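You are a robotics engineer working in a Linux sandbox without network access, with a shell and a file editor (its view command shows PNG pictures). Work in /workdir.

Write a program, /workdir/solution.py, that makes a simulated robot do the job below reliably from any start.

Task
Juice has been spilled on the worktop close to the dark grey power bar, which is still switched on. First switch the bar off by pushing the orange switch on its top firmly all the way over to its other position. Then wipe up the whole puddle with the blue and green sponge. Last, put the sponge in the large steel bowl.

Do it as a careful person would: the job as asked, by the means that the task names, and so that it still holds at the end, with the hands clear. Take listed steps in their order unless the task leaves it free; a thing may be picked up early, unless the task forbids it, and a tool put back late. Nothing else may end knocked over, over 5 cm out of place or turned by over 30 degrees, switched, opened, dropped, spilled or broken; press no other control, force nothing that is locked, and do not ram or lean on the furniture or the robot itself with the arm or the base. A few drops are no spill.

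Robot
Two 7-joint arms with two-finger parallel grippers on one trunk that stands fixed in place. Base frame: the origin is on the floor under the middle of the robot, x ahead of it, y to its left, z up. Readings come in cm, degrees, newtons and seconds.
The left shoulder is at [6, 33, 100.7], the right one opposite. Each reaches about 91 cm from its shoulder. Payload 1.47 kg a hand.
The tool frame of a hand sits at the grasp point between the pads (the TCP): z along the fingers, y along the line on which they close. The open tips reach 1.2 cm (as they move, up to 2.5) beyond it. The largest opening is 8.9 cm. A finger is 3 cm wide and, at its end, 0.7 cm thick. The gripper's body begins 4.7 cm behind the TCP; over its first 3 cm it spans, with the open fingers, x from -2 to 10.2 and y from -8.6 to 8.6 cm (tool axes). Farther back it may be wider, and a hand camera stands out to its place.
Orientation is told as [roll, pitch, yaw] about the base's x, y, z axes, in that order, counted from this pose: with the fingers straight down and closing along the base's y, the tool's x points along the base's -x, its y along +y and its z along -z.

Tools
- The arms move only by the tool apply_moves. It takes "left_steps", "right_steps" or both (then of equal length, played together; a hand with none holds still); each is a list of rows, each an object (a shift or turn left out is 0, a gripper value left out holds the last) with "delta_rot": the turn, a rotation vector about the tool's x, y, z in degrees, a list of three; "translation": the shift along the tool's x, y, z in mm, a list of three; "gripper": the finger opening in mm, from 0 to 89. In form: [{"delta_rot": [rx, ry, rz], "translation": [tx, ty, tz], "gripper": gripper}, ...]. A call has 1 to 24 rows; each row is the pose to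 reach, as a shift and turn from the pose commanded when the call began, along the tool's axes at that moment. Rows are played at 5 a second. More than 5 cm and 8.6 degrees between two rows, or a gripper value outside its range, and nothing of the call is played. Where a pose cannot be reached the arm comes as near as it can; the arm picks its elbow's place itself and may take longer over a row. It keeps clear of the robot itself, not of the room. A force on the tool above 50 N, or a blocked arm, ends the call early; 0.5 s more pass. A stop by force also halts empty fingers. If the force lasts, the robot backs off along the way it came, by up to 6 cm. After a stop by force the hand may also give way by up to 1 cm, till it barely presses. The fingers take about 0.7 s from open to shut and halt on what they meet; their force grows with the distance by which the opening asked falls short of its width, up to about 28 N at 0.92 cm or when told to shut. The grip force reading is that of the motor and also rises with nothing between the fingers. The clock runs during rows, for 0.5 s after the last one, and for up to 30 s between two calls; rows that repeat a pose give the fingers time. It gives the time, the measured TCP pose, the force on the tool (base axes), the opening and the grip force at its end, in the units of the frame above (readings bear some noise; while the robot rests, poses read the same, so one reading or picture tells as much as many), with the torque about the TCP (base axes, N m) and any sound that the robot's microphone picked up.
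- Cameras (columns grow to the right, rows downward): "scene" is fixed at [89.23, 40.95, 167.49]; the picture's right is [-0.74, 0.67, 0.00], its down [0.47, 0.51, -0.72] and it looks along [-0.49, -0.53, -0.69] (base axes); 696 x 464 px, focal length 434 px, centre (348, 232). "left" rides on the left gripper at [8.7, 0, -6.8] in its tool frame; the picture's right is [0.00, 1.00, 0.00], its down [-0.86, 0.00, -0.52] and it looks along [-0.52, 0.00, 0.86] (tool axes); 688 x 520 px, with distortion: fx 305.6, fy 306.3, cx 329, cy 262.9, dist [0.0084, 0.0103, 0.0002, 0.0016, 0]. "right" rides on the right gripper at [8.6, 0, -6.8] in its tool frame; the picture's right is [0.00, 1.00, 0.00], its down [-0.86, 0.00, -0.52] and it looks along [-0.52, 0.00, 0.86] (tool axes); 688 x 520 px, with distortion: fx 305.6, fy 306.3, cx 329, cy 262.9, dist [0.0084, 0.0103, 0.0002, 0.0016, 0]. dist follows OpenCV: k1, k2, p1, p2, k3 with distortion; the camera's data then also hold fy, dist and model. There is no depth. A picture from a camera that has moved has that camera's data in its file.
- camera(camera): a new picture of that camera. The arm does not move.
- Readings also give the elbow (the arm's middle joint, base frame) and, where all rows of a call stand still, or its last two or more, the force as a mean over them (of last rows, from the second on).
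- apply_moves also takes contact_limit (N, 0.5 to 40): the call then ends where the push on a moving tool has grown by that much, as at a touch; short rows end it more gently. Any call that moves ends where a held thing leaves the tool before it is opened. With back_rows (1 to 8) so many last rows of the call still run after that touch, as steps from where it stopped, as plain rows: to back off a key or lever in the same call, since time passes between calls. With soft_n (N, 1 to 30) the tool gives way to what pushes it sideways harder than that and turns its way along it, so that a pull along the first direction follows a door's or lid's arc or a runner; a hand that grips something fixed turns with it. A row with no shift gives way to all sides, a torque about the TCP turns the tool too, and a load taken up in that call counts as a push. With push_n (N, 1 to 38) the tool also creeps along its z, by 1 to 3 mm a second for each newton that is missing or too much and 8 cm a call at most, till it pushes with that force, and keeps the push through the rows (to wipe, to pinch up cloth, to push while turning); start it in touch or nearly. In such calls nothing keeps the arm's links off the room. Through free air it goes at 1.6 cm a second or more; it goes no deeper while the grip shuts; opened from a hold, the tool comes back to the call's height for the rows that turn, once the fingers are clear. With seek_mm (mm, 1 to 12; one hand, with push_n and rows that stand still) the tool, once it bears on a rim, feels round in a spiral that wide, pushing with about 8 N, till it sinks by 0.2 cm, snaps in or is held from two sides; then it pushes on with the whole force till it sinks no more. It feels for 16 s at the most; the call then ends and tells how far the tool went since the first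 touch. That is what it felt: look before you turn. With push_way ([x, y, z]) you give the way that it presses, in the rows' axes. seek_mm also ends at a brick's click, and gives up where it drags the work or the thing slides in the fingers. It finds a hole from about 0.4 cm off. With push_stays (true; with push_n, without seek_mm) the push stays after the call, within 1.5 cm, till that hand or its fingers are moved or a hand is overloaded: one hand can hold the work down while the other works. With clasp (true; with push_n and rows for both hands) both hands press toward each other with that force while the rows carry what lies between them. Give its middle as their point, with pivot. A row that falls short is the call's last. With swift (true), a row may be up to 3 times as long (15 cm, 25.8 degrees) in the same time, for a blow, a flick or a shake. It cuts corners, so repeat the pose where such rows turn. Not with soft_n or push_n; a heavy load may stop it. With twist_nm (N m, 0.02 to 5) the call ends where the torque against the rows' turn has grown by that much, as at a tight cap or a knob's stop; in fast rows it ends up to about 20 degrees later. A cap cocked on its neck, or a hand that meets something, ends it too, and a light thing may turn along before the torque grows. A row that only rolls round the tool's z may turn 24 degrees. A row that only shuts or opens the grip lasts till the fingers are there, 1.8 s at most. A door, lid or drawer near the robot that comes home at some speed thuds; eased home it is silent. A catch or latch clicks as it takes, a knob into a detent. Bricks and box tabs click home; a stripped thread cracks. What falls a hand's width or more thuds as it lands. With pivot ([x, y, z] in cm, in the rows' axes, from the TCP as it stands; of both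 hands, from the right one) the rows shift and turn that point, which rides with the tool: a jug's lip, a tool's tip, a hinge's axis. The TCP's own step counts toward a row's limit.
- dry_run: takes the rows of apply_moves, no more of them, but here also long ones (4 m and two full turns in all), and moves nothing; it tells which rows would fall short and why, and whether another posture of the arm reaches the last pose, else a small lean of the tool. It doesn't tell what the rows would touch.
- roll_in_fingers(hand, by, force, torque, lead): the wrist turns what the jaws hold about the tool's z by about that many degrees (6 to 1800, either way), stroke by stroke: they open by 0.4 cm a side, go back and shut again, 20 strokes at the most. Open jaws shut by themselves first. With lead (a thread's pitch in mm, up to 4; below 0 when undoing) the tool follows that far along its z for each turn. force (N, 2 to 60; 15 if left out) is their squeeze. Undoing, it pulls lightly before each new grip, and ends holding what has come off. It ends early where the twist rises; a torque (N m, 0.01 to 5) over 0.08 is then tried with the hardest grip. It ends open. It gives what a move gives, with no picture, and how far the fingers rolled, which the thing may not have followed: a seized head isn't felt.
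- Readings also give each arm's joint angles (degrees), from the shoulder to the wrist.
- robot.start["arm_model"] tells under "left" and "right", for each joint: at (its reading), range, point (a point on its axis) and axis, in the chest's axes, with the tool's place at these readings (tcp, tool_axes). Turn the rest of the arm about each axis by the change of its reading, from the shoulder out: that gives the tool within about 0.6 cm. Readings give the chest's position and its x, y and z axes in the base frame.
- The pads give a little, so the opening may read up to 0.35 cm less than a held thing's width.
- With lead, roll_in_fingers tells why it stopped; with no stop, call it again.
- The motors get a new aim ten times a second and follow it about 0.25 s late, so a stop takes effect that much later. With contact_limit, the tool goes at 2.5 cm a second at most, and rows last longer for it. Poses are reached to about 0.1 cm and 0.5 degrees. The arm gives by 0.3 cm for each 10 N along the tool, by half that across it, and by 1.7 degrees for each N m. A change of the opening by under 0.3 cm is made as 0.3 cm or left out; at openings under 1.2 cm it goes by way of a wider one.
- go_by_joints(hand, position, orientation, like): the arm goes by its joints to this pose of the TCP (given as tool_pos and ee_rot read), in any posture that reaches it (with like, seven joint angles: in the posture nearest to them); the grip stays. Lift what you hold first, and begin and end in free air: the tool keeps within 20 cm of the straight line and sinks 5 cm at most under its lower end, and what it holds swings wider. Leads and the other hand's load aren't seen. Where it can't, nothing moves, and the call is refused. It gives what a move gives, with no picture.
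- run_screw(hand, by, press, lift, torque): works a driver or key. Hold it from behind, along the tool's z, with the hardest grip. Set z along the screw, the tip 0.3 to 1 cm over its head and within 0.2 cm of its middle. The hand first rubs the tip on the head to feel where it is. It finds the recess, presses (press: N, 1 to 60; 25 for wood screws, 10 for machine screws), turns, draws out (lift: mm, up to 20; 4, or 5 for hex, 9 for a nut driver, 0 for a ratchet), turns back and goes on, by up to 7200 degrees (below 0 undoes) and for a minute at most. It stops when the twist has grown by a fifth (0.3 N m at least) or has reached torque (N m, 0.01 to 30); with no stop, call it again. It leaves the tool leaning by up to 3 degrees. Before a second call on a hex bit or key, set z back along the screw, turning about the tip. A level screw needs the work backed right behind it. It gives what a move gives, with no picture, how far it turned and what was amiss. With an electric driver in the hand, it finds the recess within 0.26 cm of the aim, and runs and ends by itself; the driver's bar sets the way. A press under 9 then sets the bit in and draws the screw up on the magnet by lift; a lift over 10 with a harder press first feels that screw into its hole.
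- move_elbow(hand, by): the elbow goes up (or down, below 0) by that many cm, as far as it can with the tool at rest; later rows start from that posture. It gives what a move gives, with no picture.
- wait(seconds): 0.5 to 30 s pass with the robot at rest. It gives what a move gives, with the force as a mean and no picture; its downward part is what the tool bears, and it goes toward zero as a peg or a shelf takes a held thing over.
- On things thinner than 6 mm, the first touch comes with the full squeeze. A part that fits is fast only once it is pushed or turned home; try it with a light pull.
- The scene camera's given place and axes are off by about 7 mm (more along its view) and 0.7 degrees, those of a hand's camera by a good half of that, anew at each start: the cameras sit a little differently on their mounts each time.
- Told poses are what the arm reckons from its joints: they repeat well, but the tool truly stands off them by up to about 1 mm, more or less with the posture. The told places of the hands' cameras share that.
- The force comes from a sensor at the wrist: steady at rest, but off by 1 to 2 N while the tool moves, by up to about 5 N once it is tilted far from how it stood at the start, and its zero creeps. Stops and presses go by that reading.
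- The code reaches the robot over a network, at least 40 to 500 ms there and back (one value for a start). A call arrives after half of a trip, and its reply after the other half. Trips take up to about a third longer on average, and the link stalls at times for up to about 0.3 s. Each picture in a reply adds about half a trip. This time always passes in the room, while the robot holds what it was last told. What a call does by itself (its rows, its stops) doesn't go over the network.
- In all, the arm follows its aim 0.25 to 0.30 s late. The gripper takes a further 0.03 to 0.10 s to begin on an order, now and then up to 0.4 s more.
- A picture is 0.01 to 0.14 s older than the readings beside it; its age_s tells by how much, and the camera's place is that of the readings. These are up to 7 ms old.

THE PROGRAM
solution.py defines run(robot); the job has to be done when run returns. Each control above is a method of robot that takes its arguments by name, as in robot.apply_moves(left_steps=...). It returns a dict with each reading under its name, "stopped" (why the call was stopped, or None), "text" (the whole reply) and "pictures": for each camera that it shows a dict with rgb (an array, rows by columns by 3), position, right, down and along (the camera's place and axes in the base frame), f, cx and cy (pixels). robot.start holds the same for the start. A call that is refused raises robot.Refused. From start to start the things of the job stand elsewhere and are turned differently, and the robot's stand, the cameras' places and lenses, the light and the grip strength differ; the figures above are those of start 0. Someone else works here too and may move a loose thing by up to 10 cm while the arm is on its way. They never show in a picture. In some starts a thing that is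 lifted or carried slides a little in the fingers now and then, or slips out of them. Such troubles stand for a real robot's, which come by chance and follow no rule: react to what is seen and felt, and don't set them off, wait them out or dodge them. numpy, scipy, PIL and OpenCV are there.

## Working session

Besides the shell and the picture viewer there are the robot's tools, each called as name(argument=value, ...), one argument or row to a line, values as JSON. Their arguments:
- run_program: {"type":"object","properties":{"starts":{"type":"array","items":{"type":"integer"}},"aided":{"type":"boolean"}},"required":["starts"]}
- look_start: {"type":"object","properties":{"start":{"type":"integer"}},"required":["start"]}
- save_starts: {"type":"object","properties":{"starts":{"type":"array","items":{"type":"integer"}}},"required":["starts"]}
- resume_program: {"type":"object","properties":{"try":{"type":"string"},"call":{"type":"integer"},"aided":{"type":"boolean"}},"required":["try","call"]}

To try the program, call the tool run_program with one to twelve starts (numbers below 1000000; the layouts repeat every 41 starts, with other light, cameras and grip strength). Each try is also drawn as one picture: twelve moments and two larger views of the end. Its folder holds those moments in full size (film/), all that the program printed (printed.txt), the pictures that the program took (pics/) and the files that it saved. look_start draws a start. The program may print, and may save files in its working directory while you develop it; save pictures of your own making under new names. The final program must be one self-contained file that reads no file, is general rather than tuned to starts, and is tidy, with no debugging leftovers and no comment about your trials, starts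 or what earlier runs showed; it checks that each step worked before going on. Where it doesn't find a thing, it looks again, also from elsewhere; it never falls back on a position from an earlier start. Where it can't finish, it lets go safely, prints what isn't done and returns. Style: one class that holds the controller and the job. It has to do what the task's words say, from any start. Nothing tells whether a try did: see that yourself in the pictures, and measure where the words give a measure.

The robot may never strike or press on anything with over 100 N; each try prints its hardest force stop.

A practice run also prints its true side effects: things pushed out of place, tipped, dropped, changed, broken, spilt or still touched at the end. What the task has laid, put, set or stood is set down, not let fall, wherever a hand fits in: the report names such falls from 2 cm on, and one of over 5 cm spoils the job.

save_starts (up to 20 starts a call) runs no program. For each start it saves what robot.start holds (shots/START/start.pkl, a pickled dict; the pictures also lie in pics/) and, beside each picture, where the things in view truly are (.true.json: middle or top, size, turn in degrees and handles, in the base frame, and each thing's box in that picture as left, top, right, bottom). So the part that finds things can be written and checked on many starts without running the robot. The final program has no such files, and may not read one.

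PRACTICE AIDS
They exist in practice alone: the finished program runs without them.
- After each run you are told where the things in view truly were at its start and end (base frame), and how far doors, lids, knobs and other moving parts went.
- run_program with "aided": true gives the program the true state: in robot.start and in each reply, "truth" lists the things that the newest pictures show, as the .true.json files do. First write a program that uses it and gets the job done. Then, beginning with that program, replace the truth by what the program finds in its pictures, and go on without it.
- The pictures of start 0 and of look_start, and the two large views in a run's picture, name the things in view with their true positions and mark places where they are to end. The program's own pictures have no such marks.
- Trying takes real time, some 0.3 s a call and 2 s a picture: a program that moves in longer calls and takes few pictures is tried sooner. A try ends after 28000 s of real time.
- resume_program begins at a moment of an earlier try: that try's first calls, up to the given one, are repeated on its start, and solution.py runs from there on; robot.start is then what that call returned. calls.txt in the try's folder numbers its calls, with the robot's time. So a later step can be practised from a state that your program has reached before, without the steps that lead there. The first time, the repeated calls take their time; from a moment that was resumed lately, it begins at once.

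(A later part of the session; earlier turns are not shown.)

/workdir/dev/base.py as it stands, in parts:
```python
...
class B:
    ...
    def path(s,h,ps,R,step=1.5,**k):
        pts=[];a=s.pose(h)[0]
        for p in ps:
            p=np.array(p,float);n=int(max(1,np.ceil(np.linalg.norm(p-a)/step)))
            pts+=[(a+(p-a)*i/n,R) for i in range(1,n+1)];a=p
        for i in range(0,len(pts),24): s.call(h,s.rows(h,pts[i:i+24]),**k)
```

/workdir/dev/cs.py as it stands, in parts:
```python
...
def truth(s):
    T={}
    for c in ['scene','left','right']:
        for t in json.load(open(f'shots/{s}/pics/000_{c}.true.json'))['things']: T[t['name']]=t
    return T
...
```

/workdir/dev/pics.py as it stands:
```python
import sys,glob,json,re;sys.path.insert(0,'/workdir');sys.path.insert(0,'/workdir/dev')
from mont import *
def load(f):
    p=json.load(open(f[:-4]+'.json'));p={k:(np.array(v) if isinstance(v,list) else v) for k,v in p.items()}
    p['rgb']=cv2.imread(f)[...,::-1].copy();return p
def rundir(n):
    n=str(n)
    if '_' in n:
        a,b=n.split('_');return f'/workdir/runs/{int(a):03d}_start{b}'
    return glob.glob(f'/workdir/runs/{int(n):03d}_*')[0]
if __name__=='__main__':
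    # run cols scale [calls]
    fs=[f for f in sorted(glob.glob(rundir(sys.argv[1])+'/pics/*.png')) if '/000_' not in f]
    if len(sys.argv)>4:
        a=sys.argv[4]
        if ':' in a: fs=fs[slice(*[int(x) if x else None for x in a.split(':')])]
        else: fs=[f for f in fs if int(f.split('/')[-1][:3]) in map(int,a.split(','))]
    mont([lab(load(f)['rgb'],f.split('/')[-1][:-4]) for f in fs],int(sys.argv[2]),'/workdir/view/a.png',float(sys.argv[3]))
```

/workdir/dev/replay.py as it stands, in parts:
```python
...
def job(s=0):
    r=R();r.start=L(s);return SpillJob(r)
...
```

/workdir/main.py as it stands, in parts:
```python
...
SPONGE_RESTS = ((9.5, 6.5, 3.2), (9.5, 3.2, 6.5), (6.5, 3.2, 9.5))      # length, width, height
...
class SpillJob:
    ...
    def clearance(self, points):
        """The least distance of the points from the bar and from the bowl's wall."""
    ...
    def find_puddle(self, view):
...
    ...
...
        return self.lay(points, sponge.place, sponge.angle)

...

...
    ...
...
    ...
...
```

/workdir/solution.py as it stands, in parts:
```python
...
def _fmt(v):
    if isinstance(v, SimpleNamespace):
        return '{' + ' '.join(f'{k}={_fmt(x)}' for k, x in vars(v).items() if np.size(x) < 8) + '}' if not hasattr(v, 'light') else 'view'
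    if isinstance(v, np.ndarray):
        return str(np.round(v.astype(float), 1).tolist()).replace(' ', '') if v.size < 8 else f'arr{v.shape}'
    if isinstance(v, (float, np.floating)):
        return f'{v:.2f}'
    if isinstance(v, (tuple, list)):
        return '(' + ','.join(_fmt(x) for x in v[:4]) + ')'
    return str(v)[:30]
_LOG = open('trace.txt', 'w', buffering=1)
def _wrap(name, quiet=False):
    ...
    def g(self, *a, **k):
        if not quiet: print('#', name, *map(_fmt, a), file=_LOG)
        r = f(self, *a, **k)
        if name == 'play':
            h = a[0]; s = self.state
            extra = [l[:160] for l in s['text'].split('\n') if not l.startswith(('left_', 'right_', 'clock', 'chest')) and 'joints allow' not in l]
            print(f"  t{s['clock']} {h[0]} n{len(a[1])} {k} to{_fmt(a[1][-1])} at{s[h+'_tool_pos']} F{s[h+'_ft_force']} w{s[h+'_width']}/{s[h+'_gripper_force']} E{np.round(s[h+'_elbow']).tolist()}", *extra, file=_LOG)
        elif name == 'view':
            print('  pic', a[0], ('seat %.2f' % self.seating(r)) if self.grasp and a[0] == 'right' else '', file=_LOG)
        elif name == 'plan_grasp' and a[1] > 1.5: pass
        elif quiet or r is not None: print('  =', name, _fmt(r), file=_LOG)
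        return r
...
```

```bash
        rgb /= np.median(rgb[total >= np.percentile(total, 70)], axis=0)
        matrix = np.array([[picture["f"], 0, picture["cx"]],
                           [0, picture.get("fy", picture["f"]), picture["cy"]], [0, 0, 1.0]])
        view = SimpleNamespace(
            place=np.array(picture["position"]), matrix=matrix,
            axes=np.array([picture["right"], picture["down"], picture["along"]]),
            distortion=np.array(picture.get("dist", np.zeros(5)), float), light=rgb.max(-1),
            red=np.log(rgb[..., 0] / rgb[..., 1]), blue=np.log(rgb[..., 2] / rgb[..., 1]))
        view.hidden = self.behind_hand(view, camera)
        return view

    def behind_hand(self, view, camera):
        """The pixels that a camera's own dark fingers cover, or the right hand in the scene."""
        hand = "right" if camera == "scene" else camera
        place, axes = self.measured(hand)
        shape = self.hand_shape(self.state[hand + "_width"])
        pixels = self.pixels(view, place + shape @ axes.T).astype(np.int32)
        mask = np.zeros(view.light.shape, np.uint8)
        if camera == "scene":
            return cv2.fillConvexPoly(mask, cv2.convexHull(pixels), 1) > 0
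        for pixel in pixels[np.abs(shape[:, 0]) < 2]:
            cv2.circle(mask, pixel.tolist(), 45, 1, -1)
        return (mask > 0) & (view.light < 0.3)

    def look_down(self, hand, place, height=LOOK_HEIGHT, swing=0.0):
        """Brings an empty hand's camera over a place, fingers shut, and takes a picture."""
        pose = np.r_[place[:2], TOP + height, self.bearing(hand, place) + swing, LOOK_LEAN]
        pose[:3] -= self.axes_of(pose) @ self.lens[hand]
        self.travel(hand, self.pulled_in(hand, pose), opening=0)
        return self.view(hand)

    def sightings(self, hand, find, guess):
        """Places where a thing may be: a guess, then by each camera, then from all over the worktop."""
        if guess is not None:
            yield guess
        side = 1 if hand == "left" else -1
        places = self.shoulder[hand][:2] + np.array([(45, -22), (58, -20), (48, 0), (40, -40)]) * (1, side)
        for view in itertools.chain(map(self.view, ("scene", "left", "right")),
                                    (self.look_down(hand, place, 40.0) for place in places)):
            found = find(view)
            if found:
                yield found.place

    def locate(self, hand, name, find, guess=None, height=LOOK_HEIGHT):
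        """Finds a thing, and returns what the hand's camera makes of it from straight above."""
        for place in self.sightings(hand, find, guess):
            for swing in (0.0, -30.0, 30.0):
                found = find(self.look_down(hand, place, height, swing))
                if found and self.apart(found.place, place) < 5:
                    return found
                place = found.place if found else place
        raise RuntimeError(name + " was not found")

    @staticmethod
    def pixels(view, points):
        local = (points - view.place) @ view.axes.T
        x, y = np.moveaxis(local[..., :2] / np.maximum(local[..., 2:], 1e-3), -1, 0)
        k1, k2, p1, p2, k3 = view.distortion
        square = np.minimum(x * x + y * y, 4.0)
        gain = 1 + square * (k1 + square * (k2 + square * k3))
        bent = np.stack([x * gain + 2 * p1 * x * y + p2 * (square + 2 * x * x),
                         y * gain + 2 * p2 * x * y + p1 * (square + 2 * y * y)], -1)
        return np.clip(bent * np.diag(view.matrix)[:2] + view.matrix[:2, 2], -999, 9999).astype(np.float32)

    def sample(self, view, image, points):
        """The image's values where the points show in it; nan outside the picture."""
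        where = self.pixels(view, points).reshape(len(points), -1, 2)
        values = cv2.remap(image.astype(np.float32), where, None, cv2.INTER_LINEAR, borderValue=np.nan)
        return values.reshape(points.shape[:-1])

    @staticmethod
    def on_level(view, pixels, z):
        """Where the pixels' rays meet the level z."""
        flat = cv2.undistortPoints(pixels.reshape(-1, 1, 2).astype(float), view.matrix, view.distortion)
        rays = np.c_[flat.reshape(-1, 2), np.ones(len(flat))] @ view.axes
        reach = (z - view.place[2]) / np.minimum(rays[:, 2:], -0.05)
        return (view.place + rays * reach)[:, :2].astype(np.float32)

    @staticmethod
    def outlines(mask, least_pixels):
        found, _ = cv2.findContours(mask.astype(np.uint8), cv2.RETR_EXTERNAL, cv2.CHAIN_APPROX_NONE)
        return [outline for outline in found if cv2.contourArea(outline) >= least_pixels]

    @staticmethod
    def rectangle(points):
        """Middle, direction of the long side, length and width of the least rectangle round points."""
        middle, (a, b), angle = cv2.minAreaRect(np.asarray(points, np.float32))
        return np.array(middle), angle if a >= b else angle + 90, max(a, b), min(a, b)

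    # ------------------------------------------------------------------ finding things

    def find_bar(self, view):
        """The dark bar that bears a small orange knob: the knob's place, the bar's direction and end."""
        pale = np.clip((view.light - 0.5) / 0.25, 0, 1)
        pale[self.sponge_colours(view)[1]] = 0.75
        pale[view.hidden] = 0.5

        def light(points, origin, angle, z=TOP + BAR_HEIGHT):
            points = np.c_[self.lay(points, origin, angle), np.full(len(points), z)]
            return np.nan_to_num(self.sample(view, pale, points), nan=0.5)

        def contrast(knob, angle, band):
            flanks = np.array(list(itertools.product(np.arange(-1, BAR_LENGTH - 4, 0.5), (-1, 1))))
            outer, inner = (flanks * (1, BAR_WIDTH / 2 + d) for d in (band, -band))
            beside = np.maximum(light(outer, knob, angle), light(outer, knob, angle, TOP))
            return beside.mean() - light(inner, knob, angle).mean()

        best = None
        orange = (view.red > 0.33) & (view.blue < -0.3) & (view.light > 0.6)
        for outline in self.outlines(orange, 4):
            knob, _, length, _ = self.rectangle(self.on_level(view, outline, SWITCH_TOP))
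            if not 0.9 < length < 3.2 or np.median(light(self.fill((-2, 2), (-2, 2), spacing=0.5), knob, 0)) > 0.55:
                continue
            angle = max(np.arange(0, 360, 4.0), key=lambda a: contrast(knob, a, 1.4))
            score = contrast(knob, angle, 1.4)
            if score > (best.score if best else 0.45):
                best = SimpleNamespace(place=knob, angle=angle, score=score)
        if best:
            best.angle = max(best.angle + np.arange(-10, 10.1, 0.5), key=lambda a: contrast(best.place, a, 0.25))
            offsets = np.arange(1.3, 4.6, 0.05)
            profile = np.array([light(self.fill((-d, -d), (-1.6, 1.6), spacing=0.4), best.place, best.angle).mean()
                                for d in offsets])
            best.end = best.place - offsets[4:-4][np.argmax(profile[8:] - profile[:-8])] * self.unit(best.angle)
        return best

    def juice_patches(self, view, tint, least_area):
        """Outlines, on the worktop, of what has the colour of juice."""
        wet = (view.red - view.blue > tint) & (view.red > 0.2 * tint) & (view.red < 0.36) & (view.light > 0.5)
        wet = cv2.morphologyEx(wet.astype(np.uint8), cv2.MORPH_OPEN, np.ones((3, 3), np.uint8))
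        patches = [self.on_level(view, outline, TOP) for outline in self.outlines(wet, 6)]
        return [patch for patch in patches if cv2.contourArea(patch) > least_area]

    def find_puddle(self, view):
        """The largest patch of juice near the bar."""
        patches = [patch for patch in self.juice_patches(view, 0.3, 8.0)
                   if np.linalg.norm(patch - self.bar.place, axis=1).max() < 40
                   and np.nanmean(self.sample(view, view.light, np.c_[patch, np.full(len(patch), TOP)])) > 0.7]
        if not patches:
            return None
        outline = max(patches, key=cv2.contourArea)
        return SimpleNamespace(place=self.rectangle(outline)[0], outline=outline)

    def juice_left(self, view):
        """Outlines of any juice on or near the puddle's place."""
        hull = cv2.convexHull(self.puddle.outline)
        return [patch for patch in self.juice_patches(view, 0.2, 0.15)
                if cv2.pointPolygonTest(hull, patch.mean(0).tolist(), True) > -4]

    @staticmethod
    def sponge_colours(view):
        """The pixels of the sponge's green, and those of its green or blue."""
        seen = view.light > 0.1
        green = seen & (view.red < -0.45) & (view.blue < -0.3)
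        blue = seen & (view.red < -0.4) & (view.blue > 0.3)
        return green, cv2.morphologyEx((green | blue).astype(np.uint8), cv2.MORPH_CLOSE, np.ones((5, 5), np.uint8)) > 0

    def find_sponge(self, view):
        """The sponge's place, direction and resting shape; misfit tells how well its outline agrees."""
        green, either = self.sponge_colours(view)
        best = None
        for mask, shapes in ((green, SPONGE_RESTS[:1]), (either, SPONGE_RESTS)):
            for outline, shape in itertools.product(self.outlines(mask, 100), shapes):
                points = self.on_level(view, outline, TOP + shape[2])
                place, angle, length, width = self.rectangle(points)
                misfit = abs(length - shape[0]) + abs(width - shape[1]) + 0.5 * (mask is either)
                misfit += 10 * max(0, 0.85 - cv2.contourArea(points) / max(length * width, 1e-3))
                if misfit < (best.misfit if best else 7):
                    best = SimpleNamespace(place=place, angle=angle, shape=shape, misfit=misfit, view=view)
        return best

    def find_bowl(self, view):
        """The middle of the circle that has the rim's size at the rim's height."""
        cell = 0.25
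        x, y = np.meshgrid(np.arange(15, 100, cell), np.arange(-85, 35, cell), indexing="ij")
        covered = cv2.dilate((view.hidden | self.sponge_colours(view)[1]).astype(np.uint8), np.ones((7, 7), np.uint8))
        light = np.where(covered, np.nan, np.minimum(view.light, 1.2))
        level = self.sample(view, light, np.stack([x, y, np.full_like(x, RIM)], -1))
        slope_x, slope_y = np.gradient(cv2.GaussianBlur(level, (0, 0), 0.8))
        slope = np.nan_to_num(slope_x) + 1j * np.nan_to_num(slope_y)
        edges = slope ** 2 / (np.abs(slope) ** 2 + 0.04 ** 2)
        ticks = cell * np.arange(-56, 57)
        offsets = ticks[:, None] + 1j * ticks
        ring = np.exp(-0.5 * ((np.abs(offsets) - BOWL_RADII[-1]) / 0.3) ** 2)

        def round_ring(image, weight):
            return cv2.filter2D(image.astype(np.float32), -1, ring * weight / ring.sum(), borderType=cv2.BORDER_CONSTANT)

        support = sum(round_ring(part(edges), part(np.exp(2j * np.angle(offsets)))) for part in (np.real, np.imag))
        score = support / np.maximum(round_ring(np.isfinite(slope_x + slope_y), 1.0), 0.45)
        peak = np.unravel_index(score.argmax(), score.shape)
        return SimpleNamespace(place=np.array([x[peak], y[peak]]), score=score[peak]) if score[peak] > 0.42 else None

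    def locate_sponge(self, guess=None):
        self.sponge = self.locate("right", "the sponge", self.find_sponge, guess)

    def locate_bowl(self):
        """Sees the bowl from above, and learns how far the scene camera is off there."""
        in_scene = self.find_bowl(self.view("scene"))
        self.bowl = self.locate("right", "the bowl", self.find_bowl, in_scene.place if in_scene else self.bowl, 42.0).place
        if in_scene and self.apart(in_scene.place, self.bowl) < 3.5:
            self.scene_error = in_scene.place - self.bowl

    def follow_bowl(self):
        """Checks the bowl's place by the scene camera; True if it has been moved."""
        found = self.find_bowl(self.view("scene"))
        moved = bool(found) and self.apart(found.place - self.scene_error, self.bowl) > 2.0
        if moved:
            self.bowl = found.place - self.scene_error
        return moved

    # ------------------------------------------------------------------ the switch

    def push_switch(self, gap):
        """Feels the bar's top with shut fingers, then slides the knob on; True if it met its stop."""
        knob, along = self.bar.place, self.unit(self.bar.angle)
        bearing = self.bearing("left", knob)
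        heading = bearing + self.wrap(self.bar.angle + 90 - bearing, 180)

        def tips_at(distance, z, lean):
            back = (self.tip_reach(0) * self.unit(lean)[1] - 0.04 * lean) * self.unit(heading)
            return np.r_[knob + distance * along - back, z + self.tip_drop(0, lean), heading, lean]

        top = TOP + BAR_HEIGHT
        lean = next((a for a in (0.0, 5.0, 10.0, 15.0) if self.reaches("left", tips_at(4.5, top + 3, a))), 20.0)
        self.travel("left", tips_at(4.5, top + 1.5, lean), opening=0)
        if not self.lower_to_touch("left", tips_at(4.5, top - 1.0, lean)[2], 3.0):
            return False
        top = self.pose["left"][2] - self.tip_drop(0, lean)
        self.go("left", tips_at(4.5, top + 2.2, lean), tips_at(-2.5, top + 2.2, lean), step=2.0)
        self.go("left", tips_at(-2.5, top + gap, lean), step=0.4, contact_limit=5.0)
        free = self.force("left")
        self.go("left", tips_at(1.5, top + gap, lean), step=0.2, contact_limit=0.7 * SWITCH_FORCE)
        for _ in range(4):
            pressing = (free - self.force("left"))[:2] @ along
            if pressing > 0.8 * SWITCH_FORCE:
                break
            self.go("left", self.shifted(self.pose["left"], 0.06 * (SWITCH_FORCE - pressing) * along), step=0.15)
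        self.go("left", self.shifted(self.pose["left"], -1.3 * along), step=0.12)
        return pressing > 0.5 * SWITCH_FORCE

    def switch_off(self):
        """Pushes the knob until it has met its stop and is seen in its other position."""
        first = self.bar = self.locate("left", "the power bar's switch", self.find_bar)
        for gap in (0.25, 0.15, 0.3):
            at_stop = self.push_switch(gap)
            self.bar = self.locate("left", "the power bar's switch", self.find_bar, self.bar.place)
            if at_stop and (self.bar.place - first.place) @ self.unit(first.angle) > 0.7 * SWITCH_THROW:
                self.to_do.remove(SWITCH_OFF)
                return
        raise RuntimeError("the switch did not go over")

    # ------------------------------------------------------------------ taking the sponge

    def is_in_bowl(self, sponge):
        return self.apart(sponge.place, self.bowl) < BOWL_RADII[2]

    def floor_under(self, sponge):
        return TOP + BOWL_HEIGHTS[0] * self.is_in_bowl(sponge)

    def sponge_body(self, sponge):
        (length, width, height), floor = sponge.shape, self.floor_under(sponge)
        points = self.fill((-length / 2, length / 2), (-width / 2, width / 2), (floor, floor + height))
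        return self.lay(points, sponge.place, sponge.angle)

    def grasp_leans(self):
        """The leans of a grasp with which the arm reaches all that is still to be wiped."""
        places = self.wipe_path(self.puddle.outline) if WIPE_UP in self.to_do else []
        return [lean for lean in LEANS[:-1]
                if all(self.reaches("right", np.r_[place, TOP + 7.5, self.wipe_heading(), lean]) for place in places)
                ] + [LEANS[-1]]

    def plan_grasp(self, sponge, leans, margin):
        """The best grasp across the sponge that keeps the margin from the bar and the bowl."""
        _, width, height = sponge.shape
        opening, squeeze = width + 2.35, 0.68 * width
        hand, plans = self.hand_shape(opening), []
        for lean, flip in itertools.product(leans, (0, 180)):
            heading = self.facing("right", sponge.place, sponge.angle + flip)
            ahead = 1.3 * self.unit(lean)[1]
            z = self.floor_under(sponge) + height - 2.5 + self.tip_drop(squeeze, lean)
            pose = np.r_[sponge.place - ahead * self.unit(heading), z, heading, lean]
            if self.reaches("right", self.raised(pose, 7)) and self.room(hand, pose) >= margin:
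                room = self.room(hand, pose, self.raised(pose, 10))
                merit = min(room, 2.5) - abs(heading - self.bearing("right", pose)) / 120 - lean / 60
                if room >= margin:
                    plans.append(SimpleNamespace(pose=pose, opening=opening, squeeze=squeeze, ahead=ahead,
                                                 room=room, merit=merit))
        return max(plans, key=lambda plan: plan.merit, default=None)

    def pressing_poses(self):
        """Clear poses with the fingertips on the sponge's top, the most upright and central first."""
        sponge, hand = self.sponge, self.hand_shape(SLIDE_OPENING)
        length, width, height = sponge.shape
        spots = np.array([(0, 0), (1, 0), (-1, 0), (0, 1), (0, -1)]) * (length / 2 - 2, width / 2 - 1.5)
        for spot, lean, swing in itertools.product(self.lay(spots, sponge.place, sponge.angle),
                                                   (0.0, 10.0, 20.0, 30.0, 40.0), (0, 45, -45, 90, -90)):
            heading = self.bearing("right", spot) + swing
            back = self.tip_reach(SLIDE_OPENING) * self.unit(lean)[1] * self.unit(heading)
            pose = np.r_[spot - back, self.floor_under(sponge) + height + self.tip_drop(SLIDE_OPENING, lean),
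                         heading, lean]
            if self.reaches("right", self.raised(pose, 7)) and self.room(hand, pose, self.raised(pose, 10)) > 1.0:
                yield pose

    def plan_slide(self, leans, margin):
        """Poses that draw the sponge the shortest way to bare worktop where it can be grasped."""
        sponge, view, hand = self.sponge, self.sponge.view, self.hand_shape(SLIDE_OPENING)
        bare = np.where(view.hidden, 0.6, (view.light > 0.42) & (view.blue < 0.12) | self.sponge_colours(view)[1])
        cramped = min(self.clearance(self.sponge_body(sponge)), 0.8) - 0.1
        steps = list(itertools.product((-2, 0, 2), (-2, 0, 2), (-15, 0, 15)))
        for start in itertools.islice(self.pressing_poses(), 4):
            queue, visited = [(0.0, (0, 0, 0), [])], set()
            while queue:
                cost, node, path = heapq.heappop(queue)
                if node in visited or cost > 24:
                    continue
                visited.add(node)
                stage = SimpleNamespace(place=sponge.place + node[:2], angle=sponge.angle + node[2], shape=sponge.shape)
                pose = np.r_[self.lay(start[:2] - sponge.place, stage.place, node[2]), start[2:] + (0, node[2], 0)]
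                body = self.sponge_body(stage)
                if self.clearance(body) < cramped or not self.reaches("right", pose) or self.room(hand, pose) < 1.0:
                    continue
                path = path + [tuple(pose)]
                on_bare = np.nan_to_num(self.sample(view, bare, body[body[:, 2] == body[0, 2]])).mean() > 0.8
                if (cost > 0 and (on_bare or self.is_in_bowl(stage)) and self.plan_grasp(stage, leans, margin)
                        and self.room(hand, pose, self.raised(pose, 10)) > 1.0):
                    return np.array(path)
                for step in steps:
                    length = np.hypot(*step[:2]) + abs(step[2]) / 10
                    heapq.heappush(queue, (cost + length, tuple(np.add(node, step)), path))
        return None

    def see_sponge_again(self):
        """The sponge as the hand's camera sees it now; None unless it lies about where it did."""
        seen = self.find_sponge(self.view("right"))
        stayed = (seen and self.apart(seen.place, self.sponge.place) < 1.6 + seen.misfit / 2
                  and abs(self.wrap(seen.angle - self.sponge.angle, 180)) < 10 + 5 * seen.misfit)
        return seen if stayed else None

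    def hover(self, pose, opening):
        """Comes over a pose at the sponge; True if neither it nor the bowl was moved meanwhile."""
        self.travel("right", self.pulled_in("right", self.at_height(pose, TRAVEL)), opening=opening)
        return (not self.follow_bowl() and self.see_sponge_again() is not None
                and self.go("right", self.raised(pose, 7), self.raised(pose, 4.5), step=1.5))

    def slide_sponge(self, path):
        """Presses lightly on the sponge's top and draws it along."""
        if self.hover(path[0], SLIDE_OPENING) and self.lower_to_touch("right", path[0][2] - 1.0, 3.0):
            z = self.pose["right"][2] - 0.4
            self.go("right", *[self.at_height(pose, z) for pose in path], step=0.6, turn=3.0, contact_limit=15.0)

    def grip_sponge(self, plan):
        """Takes the sponge by the planned grasp and lifts it a little; True if it is held then."""
        seen = self.hover(plan.pose, plan.opening) and self.see_sponge_again()
        if not seen:
            return False
        shift = seen.place - self.sponge.place
        if seen.misfit < 1.2 and np.linalg.norm(shift) < plan.room - 0.3:
            plan.pose, self.sponge = self.shifted(plan.pose, shift), seen
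        if not self.go("right", self.raised(plan.pose, 3.2), plan.pose, step=0.5, contact_limit=5.0):
            return False
        if not self.see_sponge_again():
            return False
        empty = self.state["right_gripper_force"]
        self.set_opening("right", plan.squeeze)
        plan.force = self.state["right_gripper_force"]
        if plan.force > empty + 2.0:
            body = (self.sponge_body(self.sponge) - plan.pose[:3]) @ self.axes_of(plan.pose)
            plan.shape = np.vstack([self.hand_shape(plan.squeeze), body])
            plan.height = plan.pose[2] - self.floor_under(self.sponge) + TOP
            self.grasp = plan
            if self.lift_out() and self.is_held():
                return True
        self.let_go(plan.opening)
        return False

    def lift_out(self):
        """Draws the held sponge off whatever it lies against, then lifts it."""
        pose, shape = self.grasp.pose, self.grasp.shape
        if self.room(shape, pose) < 1.0:
            aside = [self.shifted(self.raised(pose, 0.4), distance * self.unit(angle))
                     for distance in (0.0, 1.0, 2.5) for angle in range(0, 360, 20)]
            pose = max(aside, key=lambda place: self.room(shape, place))
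        return self.go("right", pose, self.raised(pose, 2.5), step=0.5, contact_limit=15.0)

    def pick_up(self):
        """Takes the sponge; slides it first where the fingers have no room, or after a failed try."""
        self.locate_bowl()
        leans, guess, margin = self.grasp_leans(), None, 1.0
        for _ in range(10):
            self.locate_sponge(guess)
            guess = self.sponge.place
            plan = self.plan_grasp(self.sponge, leans, margin)
            path = None if plan else self.plan_slide(leans, margin + 0.8)
            if path is not None:
                self.slide_sponge(path)
                guess = self.pose["right"][:2]
                continue
            plan = plan or self.plan_grasp(self.sponge, leans, 0.2)
            if plan is None:
                raise RuntimeError("there is no room to take the sponge")
            if self.grip_sponge(plan):
                return
            margin += 0.5
        raise RuntimeError("the sponge could not be taken")

    # ------------------------------------------------------------------ holding the sponge

    def is_held(self):
        """True while the fingers still bear on the sponge."""
        if self.grasp and self.state["right_gripper_force"] < 0.3 * self.grasp.force:
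            self.grasp = None
        return self.grasp is not None

    def let_go(self, opening):
        self.grasp = None
        self.set_opening("right", opening)

    def carry(self, target):
        """Takes the held sponge to a pose, no higher than needed; False if it slipped out."""
        for _ in range(3):
            here = self.pose["right"]
            for lift in (2.5, 6.0, 10.0, 15.0):
                z = max(self.grasp.height + lift, target[2])
                legs = [self.pulled_in("right", self.at_height(pose, z)) for pose in (here, target)]
                if self.room(self.grasp.shape, *legs) > 1.5:
                    break
            self.go("right", *legs, target, step=2.5, turn=6.0)
            if not self.is_held() or np.linalg.norm((self.pose["right"] - target)[:3]) < 1.5:
                return self.is_held()
        raise RuntimeError("the arm could not carry the sponge on")

    def set_down(self, height):
        """Lowers the held sponge until it is borne, with the TCP near that height; False if it slipped out."""
        self.go("right", self.at_height(self.pose["right"], height + 2.0), step=0.6, contact_limit=6.0)
        if self.is_held():
            self.lower_to_touch("right", height - 0.5, 2.5)
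        if not self.is_held():
            return False
        self.let_go(self.grasp.opening - 0.9)
        return True

    # ------------------------------------------------------------------ wiping

    def survey_puddle(self):
        """Takes the puddle's outline from two sides, since glare may hide a part of it."""
        self.puddle = self.locate("left", "the puddle", self.find_puddle)
        other = self.find_puddle(self.look_down("left", self.puddle.place, swing=-40.0))
        if other and self.apart(other.place, self.puddle.place) < 5:
            self.puddle.outline = np.vstack([self.puddle.outline, other.outline])
        self.park("left")

    def wipe_heading(self):
        return self.bearing("right", self.puddle.place)

    def wipe_path(self, wet):
        """Places for the sponge's middle: strokes to and fro that overlap and overrun the wet points."""
        middle, angle, length, width = self.rectangle(wet)
        if self.unit(angle) @ self.unit(self.wipe_heading()) < 0:
            angle += 180
        side = max(width / 2 - 1.0, 0.6)
        lanes = np.linspace(-side, side, int(np.ceil(side / 1.1)) + 1)
        ends = (-length / 2 - 1.0, length / 2 + 0.5)
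        return self.lay([(end, lane) for i, lane in enumerate(lanes) for end in ends[::1 if i % 2 == 0 else -1]],
                        middle, angle)

    def wiping_pose(self, place):
        """The pose with the sponge on a place, drawn toward the puddle as far as reach and room demand."""
        heading = self.wipe_heading()
        for spot in np.linspace(place, self.puddle.place, 11):
            pose = np.r_[spot - self.grasp.ahead * self.unit(heading), self.grasp.height, heading, self.grasp.pose[4]]
            if self.reaches("right", pose) and self.room(self.grasp.shape, pose) > 0.8:
                break
        return pose

    def rub(self, wet):
        """Presses the sponge on the worktop and draws it over the wet points and back; False if it slipped out."""
        poses = [self.wiping_pose(place) for place in self.wipe_path(wet)]
        if not self.carry(self.raised(poses[0], 2.5)):
            return False
        free = self.force("right")[2]
        lowest = TOP + self.tip_drop(self.grasp.squeeze, poses[0][4]) - 0.1
        self.lower_to_touch("right", lowest, 3.0)
        for sweep in (poses[1:], poses[-2::-1]):
            for _ in range(3):
                missing = WIPE_FORCE - (self.force("right")[2] - free)
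                if abs(missing) < 1.0 or not self.is_held():
                    break
                z = max(self.pose["right"][2] - np.clip(0.15 * missing, -0.5, 0.5), lowest)
                self.go("right", self.at_height(self.pose["right"], z))
            z = self.pose["right"][2]
            if not self.is_held() or not self.go("right", *[self.at_height(pose, z) for pose in sweep], step=1.2):
                break
        self.go("right", self.raised(self.pose["right"], 3.0), step=1.0)
        return self.is_held()

    def wipe(self):
        """Wipes until no juice shows, three times at the most; False if the sponge slipped out."""
        wet, middle = self.puddle.outline, self.puddle.place
        for _ in range(3):
            self.follow_bowl()
            toward_bowl = (self.bowl - middle) / self.apart(self.bowl, middle)
            if not self.rub(wet) or not self.carry(self.raised(self.wiping_pose(middle + 16 * toward_bowl), 2.5)):
                return False
            left = self.juice_left(self.look_down("left", middle - 8 * toward_bowl))
            self.park("left")
            left += self.juice_left(self.view("scene"))
            if not left:
                self.to_do.remove(WIPE_UP)
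                break
            wet = np.vstack(left)
        return self.is_held()

    # ------------------------------------------------------------------ the bowl

    def bowl_pose(self):
        """The pose that holds the sponge on the bowl's floor with the hand clearest of its wall."""
        hand, lean = self.hand_shape(self.grasp.opening), self.grasp.pose[4]
        z = self.grasp.height + BOWL_HEIGHTS[0]
        poses = []
        for swing, shift in itertools.product((0, -30, 30), (0.0, -0.6, 0.6)):
            heading = self.bearing("right", self.bowl) + swing
            poses.append(np.r_[self.bowl + (shift - self.grasp.ahead) * self.unit(heading), z, heading, lean])
        return max(poses, key=lambda pose: (self.reaches("right", self.raised(pose, 15)),
                                            min(self.room(hand, pose), 1.6)))

    def stow(self):
        """Sets the held sponge down in the bowl, seen from above first; False if it slipped out."""
        self.follow_bowl()
        height = 15.0
        for _ in range(6):
            if not self.carry(self.pulled_in("right", self.raised(self.bowl_pose(), height))):
                return False
            expected, found = self.bowl, self.find_bowl(self.view("right"))
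            if found:
                self.bowl = found.place
                if self.apart(expected, self.bowl) < 2.5:
                    pose = self.bowl_pose()
                    return self.carry(self.raised(pose, 14)) and self.set_down(pose[2])
            elif not self.follow_bowl():
                height += 5.0
        raise RuntimeError("the bowl could not be seen from above")

    # ------------------------------------------------------------------ the job

    def work(self):
        self.switch_off()
        self.survey_puddle()
        for _ in range(8):
            self.pick_up()
            if WIPE_UP in self.to_do and not self.wipe():
                continue
            if self.stow():
                self.locate_sponge(self.bowl)
                if self.is_in_bowl(self.sponge):
                    self.to_do.remove(PUT_AWAY)
                    return
        raise RuntimeError("the sponge keeps slipping away")

    def withdraw(self):
        """Lays back a sponge that is still held, and takes both hands clear."""
        if self.is_held():
            place = self.grasp.pose
            if self.carry(self.raised(place, 2.5)):
                self.set_down(place[2])
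        for hand in ("left", "right"):
            self.park(hand)

    def run(self):
        for stage in (self.work, self.withdraw):
            try:
                stage()
            except (RuntimeError, self.robot.Refused) as trouble:
                print("Stopped:", trouble)
        print("Not done: " + "; ".join(self.to_do) if self.to_do else "The job is done.")


def run(robot):
    SpillJob(robot).run()
E
python - <<'E'
import re
s=open('/workdir/dev/replay.py').read()
s=s.replace("v=j.view(cam,p);v.rgb=p['rgb'];return v","j.robot.camera=lambda camera:{'pictures':{cam:p}}\n    v=j.view(cam);v.rgb=p['rgb'];return v")
s+='''
def startview(j,cam):
    j.robot.camera=lambda camera:j.robot.start
    v=j.view(cam);v.rgb=j.robot.start['pictures'][cam]['rgb'];return v
'''
open('/workdir/dev/replay.py','w').write(s)
E
cat > dev/t1.py <<'E'
from replay import *
os.chdir('/workdir')
n=np.linalg.norm
for s in S:
    j=job(s);T=truth(s)
    sw=np.array(T['power bar switch']['centre'][:2]);sp=np.array(T['sponge']['centre'][:2]);bo=np.array(T['steel mixing bowl']['centre'][:2])
    line=f'{s:2d} '
    for c in ['scene','left','right']:
        v=startview(j,c);b=j.find_bar(v)
        j.bar=SimpleNamespace(place=sw)
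        p=j.find_puddle(v);q=j.find_sponge(v);o=j.find_bowl(v)
        line+='| '+(f'b{n(b.place-sw):.1f} {b.angle:.0f} {b.score:.2f}' if b else 'b-'.ljust(13))+' '+(f'p{n(p.place-sw-[-16,-3.5]):.1f}' if p else 'p-  ')+' '+(f's{n(q.place-sp):.1f}/{q.misfit:.1f}' if q else 's-      ')+' '+(f'o{n(o.place-bo):.1f}/{o.score:.2f}' if o else 'o-       ')
    print(line)
j=job();out=[]
for f in runpics('left'):
    v=getview(j,f);sw=np.array(truth(layout(f))['power bar switch']['centre'][:2])
    if np.linalg.norm(v.place[:2]-sw)>6: continue
    b=j.find_bar(v);out.append('%s %.2f %.1f %.2f'%(short(f)[:-5],b.score,b.angle,n(b.place-b.end)))
print(' | '.join(out))
E
python dev/t1.py
```

```text
 0 | b1.1 270 0.82 p1.4 s1.5/0.3 o2.1/0.61| b0.5 271 0.90 p0.1 s0.5/2.2 o-       | b-            p0.4 s0.8/0.5 o0.8/0.61
 1 | b1.8 271 0.73 p2.4 s1.7/0.3 o1.9/0.64| b0.8 270 0.80 p0.4 s-       o-       | b1.0 270 0.47 p1.2 s0.4/0.5 o0.6/0.63
 2 | b1.4 271 0.77 p1.1 s1.2/0.7 o1.8/0.62| b0.1 271 0.91 p0.4 s0.3/0.5 o-       | b0.7 270 0.56 p0.1 s0.8/0.4 o0.9/0.51
 3 | b2.0 276 0.77 p2.4 s1.5/0.2 o1.0/0.58| b0.5 270 0.80 p0.4 s0.5/0.5 o9.3/0.43| b-            p0.8 s0.1/1.0 o0.6/0.65
 4 | b1.1 271 0.75 p1.4 s0.8/0.4 o1.0/0.67| b0.3 271 0.91 p0.5 s0.2/0.3 o-       | b-            p0.7 s1.3/0.7 o0.7/0.66
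 5 | b1.4 274 0.82 p1.3 s1.5/0.7 o2.2/0.62| b0.3 272 0.89 p0.6 s0.5/0.1 o-       | b-            p1.5 s0.9/0.7 o0.6/0.72
 6 | b1.1 272 0.86 p1.6 s1.7/0.9 o2.3/0.64| b0.2 269 0.91 p0.7 s0.5/0.8 o-       | b-            p0.4 s0.2/1.1 o1.0/0.72
 7 | b0.8 270 0.77 p0.9 s0.8/0.7 o1.3/0.59| b1.0 270 0.89 p0.6 s1.0/0.5 o-       | b0.6 271 0.65 p1.1 s0.2/0.2 o0.4/0.59
 8 | b0.5 272 0.84 p0.6 s0.5/0.5 o0.5/0.60| b1.4 270 0.93 p0.7 s1.1/1.1 o-       | b-            p0.4 s0.8/0.5 o0.6/0.61
 9 | b0.6 271 0.80 p0.8 s0.5/0.3 o0.4/0.63| b0.4 270 0.91 p0.5 s0.1/1.0 o0.2/0.57| b-            p0.7 s0.6/0.3 o0.8/0.59
10 | b0.6 271 0.79 p0.3 s0.6/0.3 o1.2/0.61| b0.4 270 0.89 p0.6 s0.2/0.3 o-       | b-            p0.8 s0.5/0.9 o0.3/0.62
11 | b0.9 271 0.74 p1.2 s0.7/0.1 o0.9/0.71| b0.5 272 0.83 p0.2 s0.5/0.3 o0.5/0.43| b-            p1.1 s0.5/0.3 o0.3/0.65
12 | b0.9 271 0.84 p1.4 s0.7/0.6 o0.6/0.64| b0.2 270 0.91 p0.3 s0.1/0.7 o-       | b1.4 272 0.55 p0.8 s1.2/0.9 o1.1/0.64
13 | b0.4 269 0.73 p1.0 s0.6/0.2 o1.2/0.68| b0.3 271 0.78 p0.6 s0.4/0.4 o-       | b0.4 272 0.65 p0.6 s0.3/0.7 o0.5/0.66
14 | b-            p0.9 s0.7/0.6 o0.3/0.61| b1.0 270 0.86 p0.7 s1.1/0.4 o-       | b0.4 272 0.78 p0.6 s0.1/0.2 o0.5/0.63
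15 | b-            p1.2 s1.0/0.4 o0.6/0.63| b0.6 270 0.92 p0.3 s0.6/0.3 o-       | b-            p0.6 s0.1/0.6 o0.2/0.64
16 | b0.2 272 0.90 p0.0 s0.4/0.4 o0.4/0.61| b0.5 271 0.91 p0.1 s0.5/0.5 o0.4/0.51| b-            p0.8 s0.9/0.1 o0.3/0.62
17 | b2.6 270 0.83 p2.9 s2.8/0.6 o2.8/0.61| b1.0 142 0.54 p3.7 s-       o-       | b0.6 272 0.65 p1.0 s0.2/0.2 o0.2/0.61
18 | b1.3 272 0.85 p1.0 s1.7/0.1 o1.3/0.68| b0.3 271 0.77 p0.7 s0.6/0.4 o-       | b-            p0.9 s0.4/0.6 o0.8/0.67
19 | b0.6 272 0.78 p0.7 s0.8/0.3 o1.1/0.62| b0.5 270 0.92 p0.2 s0.2/0.6 o-       | b0.8 272 0.49 p0.4 s0.5/0.5 o0.5/0.66
21 | b-            p0.2 s0.2/0.9 o0.2/0.66| b0.3 270 0.84 p0.4 s8.4/5.3 o-       | b-            p0.7 s0.5/1.1 o0.1/0.60
22 | b1.1 270 0.79 p1.5 s1.4/0.5 o1.4/0.63| b0.4 271 0.88 p0.2 s0.5/0.5 o-       | b-            p0.5 s0.8/0.8 o1.3/0.58
23 | b0.6 271 0.89 p1.0 s0.6/1.1 o1.1/0.68| b0.7 270 0.84 p0.3 s4.1/2.7 o-       | b-            p1.1 s0.4/0.5 o0.7/0.55
24 | b1.2 272 0.75 p1.1 s1.1/0.6 o1.5/0.55| b0.6 270 0.78 p0.7 s1.1/0.6 o-       | b-            p0.3 s0.3/0.4 o0.4/0.52
25 | b1.5 270 0.79 p1.9 s1.2/0.5 o1.4/0.69| b0.5 270 0.90 p0.7 s0.3/0.5 o1.0/0.43| b-            p0.1 s0.4/0.9 o0.4/0.56
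26 | b-            p1.1 s0.8/0.6 o0.8/0.58| b0.2 270 0.89 p0.5 s0.4/0.8 o-       | b-            p0.5 s0.6/0.8 o0.4/0.65
27 | b0.7 272 0.84 p0.7 s1.0/0.4 o1.0/0.57| b0.6 272 0.83 p0.4 s0.4/0.7 o0.8/0.45| b0.6 274 0.89 p0.7 s0.2/1.0 o0.3/0.63
28 | b0.9 270 0.87 p0.1 s0.8/0.7 o1.1/0.69| b0.5 270 0.88 p0.5 s0.2/0.3 o-       | b-            p0.5 s0.2/0.8 o0.5/0.69
29 | b2.3 272 0.83 p2.0 s2.4/0.4 o1.7/0.72| b1.0 270 0.82 p0.5 s0.5/0.2 o-       | b-            p1.0 s0.3/0.7 o0.6/0.70
30 | b2.1 271 0.71 p2.6 s2.2/0.4 o2.1/0.66| b0.6 271 0.91 p0.3 s0.5/0.4 o-       | b-            p0.9 s1.0/0.6 o0.1/0.51
007_0/004 0.83 271.5 2.15 | 007_0/011 0.84 271.5 2.30 | 007_0/018 0.84 272.0 2.35 | 007_0/025 0.84 272.0 2.25 | 008_0/004 0.82 271.5 2.15 | 008_0/021 0.88 271.5 3.35 | 008_0/022 0.89 271.5 3.35 | 009_16/004 0.79 271.5 2.15 | 009_16/021 0.83 271.5 3.20 | 009_16/022 0.83 271.5 3.15 | 009_17/004 0.86 270.5 2.10 | 009_17/022 0.89 271.5 3.20 | 009_17/023 0.89 271.5 3.25 | 009_21/004 0.85 271.0 2.15 | 009_21/021 0.87 271.0 3.20 | 009_21/022 0.88 271.0 3.15 | 009_24/004 0.79 271.0 2.30 | 009_24/021 0.81 271.0 3.30 | 009_24/022 0.82 271.5 3.30 | 009_3/004 0.74 272.5 2.55 | 009_3/006 0.72 272.0 2.35 | 009_3/009 0.67 272.0 2.40 | 009_3/013 0.72 272.0 2.35 | 009_3/016 0.73 272.0 2.35 | 009_3/018 0.67 272.0 2.40 | 009_9/004 0.83 272.0 2.35 | 009_9/021 0.88 271.5 3.35 | 009_9/022 0.88 271.5 3.35
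```

```bash
cd /workdir; cat > dev/t4.py <<'E'
from replay import *
import time
os.chdir('/workdir')
def setup(s):
    j=job(s);T=truth(s)
    sw=np.array(T['power bar switch']['centre'][:2]);c=np.array(T['sponge']['corners']);d=c[1]-c[0] if np.linalg.norm(c[1]-c[0])>7.5 else c[2]-c[1]
    v=startview(j,'left');j.bar=SimpleNamespace(place=sw,angle=271.,end=sw+[0,2.3]);j.puddle=j.find_puddle(startview(j,'scene'))
    j.bowl=np.array(T['steel mixing bowl']['centre'][:2])
    j.sponge=SimpleNamespace(place=np.array(T['sponge']['centre'][:2]),angle=np.degrees(np.arctan2(d[1],d[0])),shape=SPONGE_RESTS[0],view=startview(j,'right'))
    return j
def report(j,tag):
    t=time.time();leans=j.grasp_leans();p=j.plan_grasp(j.sponge,leans,1.0);path=None
    if p is None: path=j.plan_slide(leans,1.8)
    print(tag,'leans',leans[0],'body %.1f'%j.clearance(j.sponge_body(j.sponge)),('grasp %s room %.1f'%(np.round(p.pose,0),p.room)) if p else ('slide %s -> %s n%d'%(np.round(path[0],0),np.round(path[-1],0),len(path)) if path is not None else 'NONE %d'%len(list(j.pressing_poses()))),'%.1fs'%(time.time()-t))
if __name__=='__main__':
    for s in S: report(setup(s),s)
E
python dev/t4.py
```

```text
0 leans 12.0 body 5.0 grasp [ 61. -11.  93.  94.  12.] room 5.0 0.0s
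1 leans 8.0 body 0.6 grasp [ 64.  -8.  93. -61.   8.] room 3.0 0.0s
2 leans 8.0 body 5.0 grasp [ 48. -22.  93.  53.   8.] room 5.0 0.0s
3 leans 8.0 body 0.5 slide [54.  0. 96. 35.  0.] -> [50.  0. 96. 35.  0.] n3 0.1s
4 leans 8.0 body 5.0 grasp [ 49.   0.  93. 102.   8.] room 2.5 0.0s
5 leans 8.0 body 2.1 grasp [52. -3. 93. 23.  8.] room 5.0 0.0s
6 leans 16.0 body 5.0 grasp [53. -5. 93. 87. 16.] room 5.0 0.0s
7 leans 8.0 body 5.0 grasp [44. -5. 93. 94.  8.] room 3.3 0.0s
8 leans 8.0 body 5.0 grasp [ 50.  -2.  93. -58.  20.] room 2.5 0.0s
9 leans 12.0 body 1.0 slide [ 72.  -5.  96. -23.  40.] -> [ 62.  -4.  96. -53.  40.] n6 0.3s
10 leans 8.0 body 5.0 grasp [48. -8. 93.  7. 24.] room 2.3 0.0s
11 leans 8.0 body 3.2 grasp [55.  2. 93.  6.  8.] room 5.0 0.0s
12 leans 16.0 body 5.0 grasp [ 47.   5.  93. -31.  16.] room 5.0 0.0s
13 leans 8.0 body 0.8 slide [53.  1. 96. 35.  0.] -> [49.  1. 96. 35.  0.] n3 0.1s
14 leans 8.0 body 2.1 grasp [50. -2. 93. 49.  8.] room 2.3 0.0s
15 leans 16.0 body 5.0 grasp [ 47.  -8.  93. -19.  16.] room 5.0 0.0s
16 leans 8.0 body 0.0 grasp [57. -5. 93. 99.  8.] room 2.4 0.0s
17 leans 8.0 body 5.0 grasp [ 46.  -0.  93. -35.   8.] room 5.0 0.0s
18 leans 8.0 body 5.0 grasp [43. -7. 93. 13.  8.] room 5.0 0.0s
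19 leans 8.0 body 5.0 grasp [42. -2. 93. 72.  8.] room 5.0 0.0s
21 leans 8.0 body 3.9 grasp [ 69. -14.  93.  -3.   8.] room 2.5 0.0s
22 leans 16.0 body 3.7 grasp [ 61.  -1.  93. 107.  16.] room 1.4 0.0s
23 leans 8.0 body 5.0 grasp [51. -3. 93. 57.  8.] room 5.0 0.0s
24 leans 12.0 body 0.0 grasp [63.  2. 93.  8. 12.] room 3.1 0.0s
25 leans 8.0 body 2.9 grasp [ 52.  -2.  93. -66.  24.] room 1.0 0.0s
26 leans 12.0 body 5.0 grasp [ 56.  -1.  93. -74.  20.] room 3.2 0.0s
27 leans 8.0 body 0.5 slide [64. -5. 96. 26. 10.] -> [60. -5. 96. 26. 10.] n3 0.1s
28 leans 8.0 body 5.0 grasp [45.  0. 93. 95.  8.] room 5.0 0.0s
29 leans 8.0 body 5.0 grasp [ 49. -13.  93. -84.  24.] room 2.9 0.0s
30 leans 20.0 body 5.0 grasp [55.  5. 93. 19. 20.] room 4.5 0.0s
```

```bash
cd /workdir; cat > dev/trace.py <<'E'


# ---- development tracing (not part of the final program)
def _fmt(v):
    if isinstance(v, SimpleNamespace):
        return '{' + ' '.join(f'{k}={_fmt(x)}' for k, x in vars(v).items() if k not in ('view',) and np.size(x) < 8) + '}' if not hasattr(v, 'light') else 'view'
    if isinstance(v, np.ndarray):
        return str(np.round(v.astype(float), 1).tolist()).replace(' ', '') if v.size < 8 else f'arr{v.shape}' + (_fmt(v[0]) + _fmt(v[-1]) if v.shape[-1] == 5 else '')
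    if isinstance(v, (float, np.floating)):
        return f'{v:.2f}'
    if isinstance(v, (tuple, list)):
        return '(' + ','.join(_fmt(x) for x in v[:4]) + ')'
    return str(v)[:30]
_LOG = open('trace.txt', 'w', buffering=1)
def _wrap(name, quiet=False):
    f = getattr(SpillJob, name)
    def g(self, *a, **k):
        if not quiet: print('#', name, *map(_fmt, a), file=_LOG)
        r = f(self, *a, **k)
        if name == 'play':
            h = a[0]; s = self.state
            extra = [l[:110].replace('the force on the tool changed by as much as was asked', 'TOUCH').split('; the commanded')[0] for l in s['text'].split('\n') if not l.startswith(('left_', 'right_', 'clock', 'chest')) and 'joints allow' not in l]
            kk = ' '.join(f'{x[0]}{_fmt(y)}' for x, y in k.items() if y is not None)
            print(f"  t{s['clock']} {h[0]} n{len(a[1])} {kk} to{_fmt(a[1][-1])} at{_fmt(np.array(s[h+'_tool_pos']))} F{_fmt(np.array(s[h+'_ft_force']))} w{s[h+'_width']}/{s[h+'_gripper_force']} E{s[h+'_elbow'][2]:.0f}", *extra, file=_LOG)
        elif name == 'view':
            print('  pic', a[0], end='', file=_LOG)
        elif name == 'plan_grasp' and not hasattr(a[0], 'view'): pass
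        elif quiet or r is not None: print('  =', name, _fmt(r), file=_LOG)
        return r
    setattr(SpillJob, name, g)
for _n in 'play view force find_bar find_sponge find_bowl find_puddle juice_left plan_grasp plan_slide'.split(): _wrap(_n, True)
for _n in 'push_switch pick_up slide_sponge grip_sponge lift_out rub stow set_down survey_puddle withdraw'.split(): _wrap(_n)
E
cat main.py dev/trace.py > solution.py
```

```text
(no output)
```

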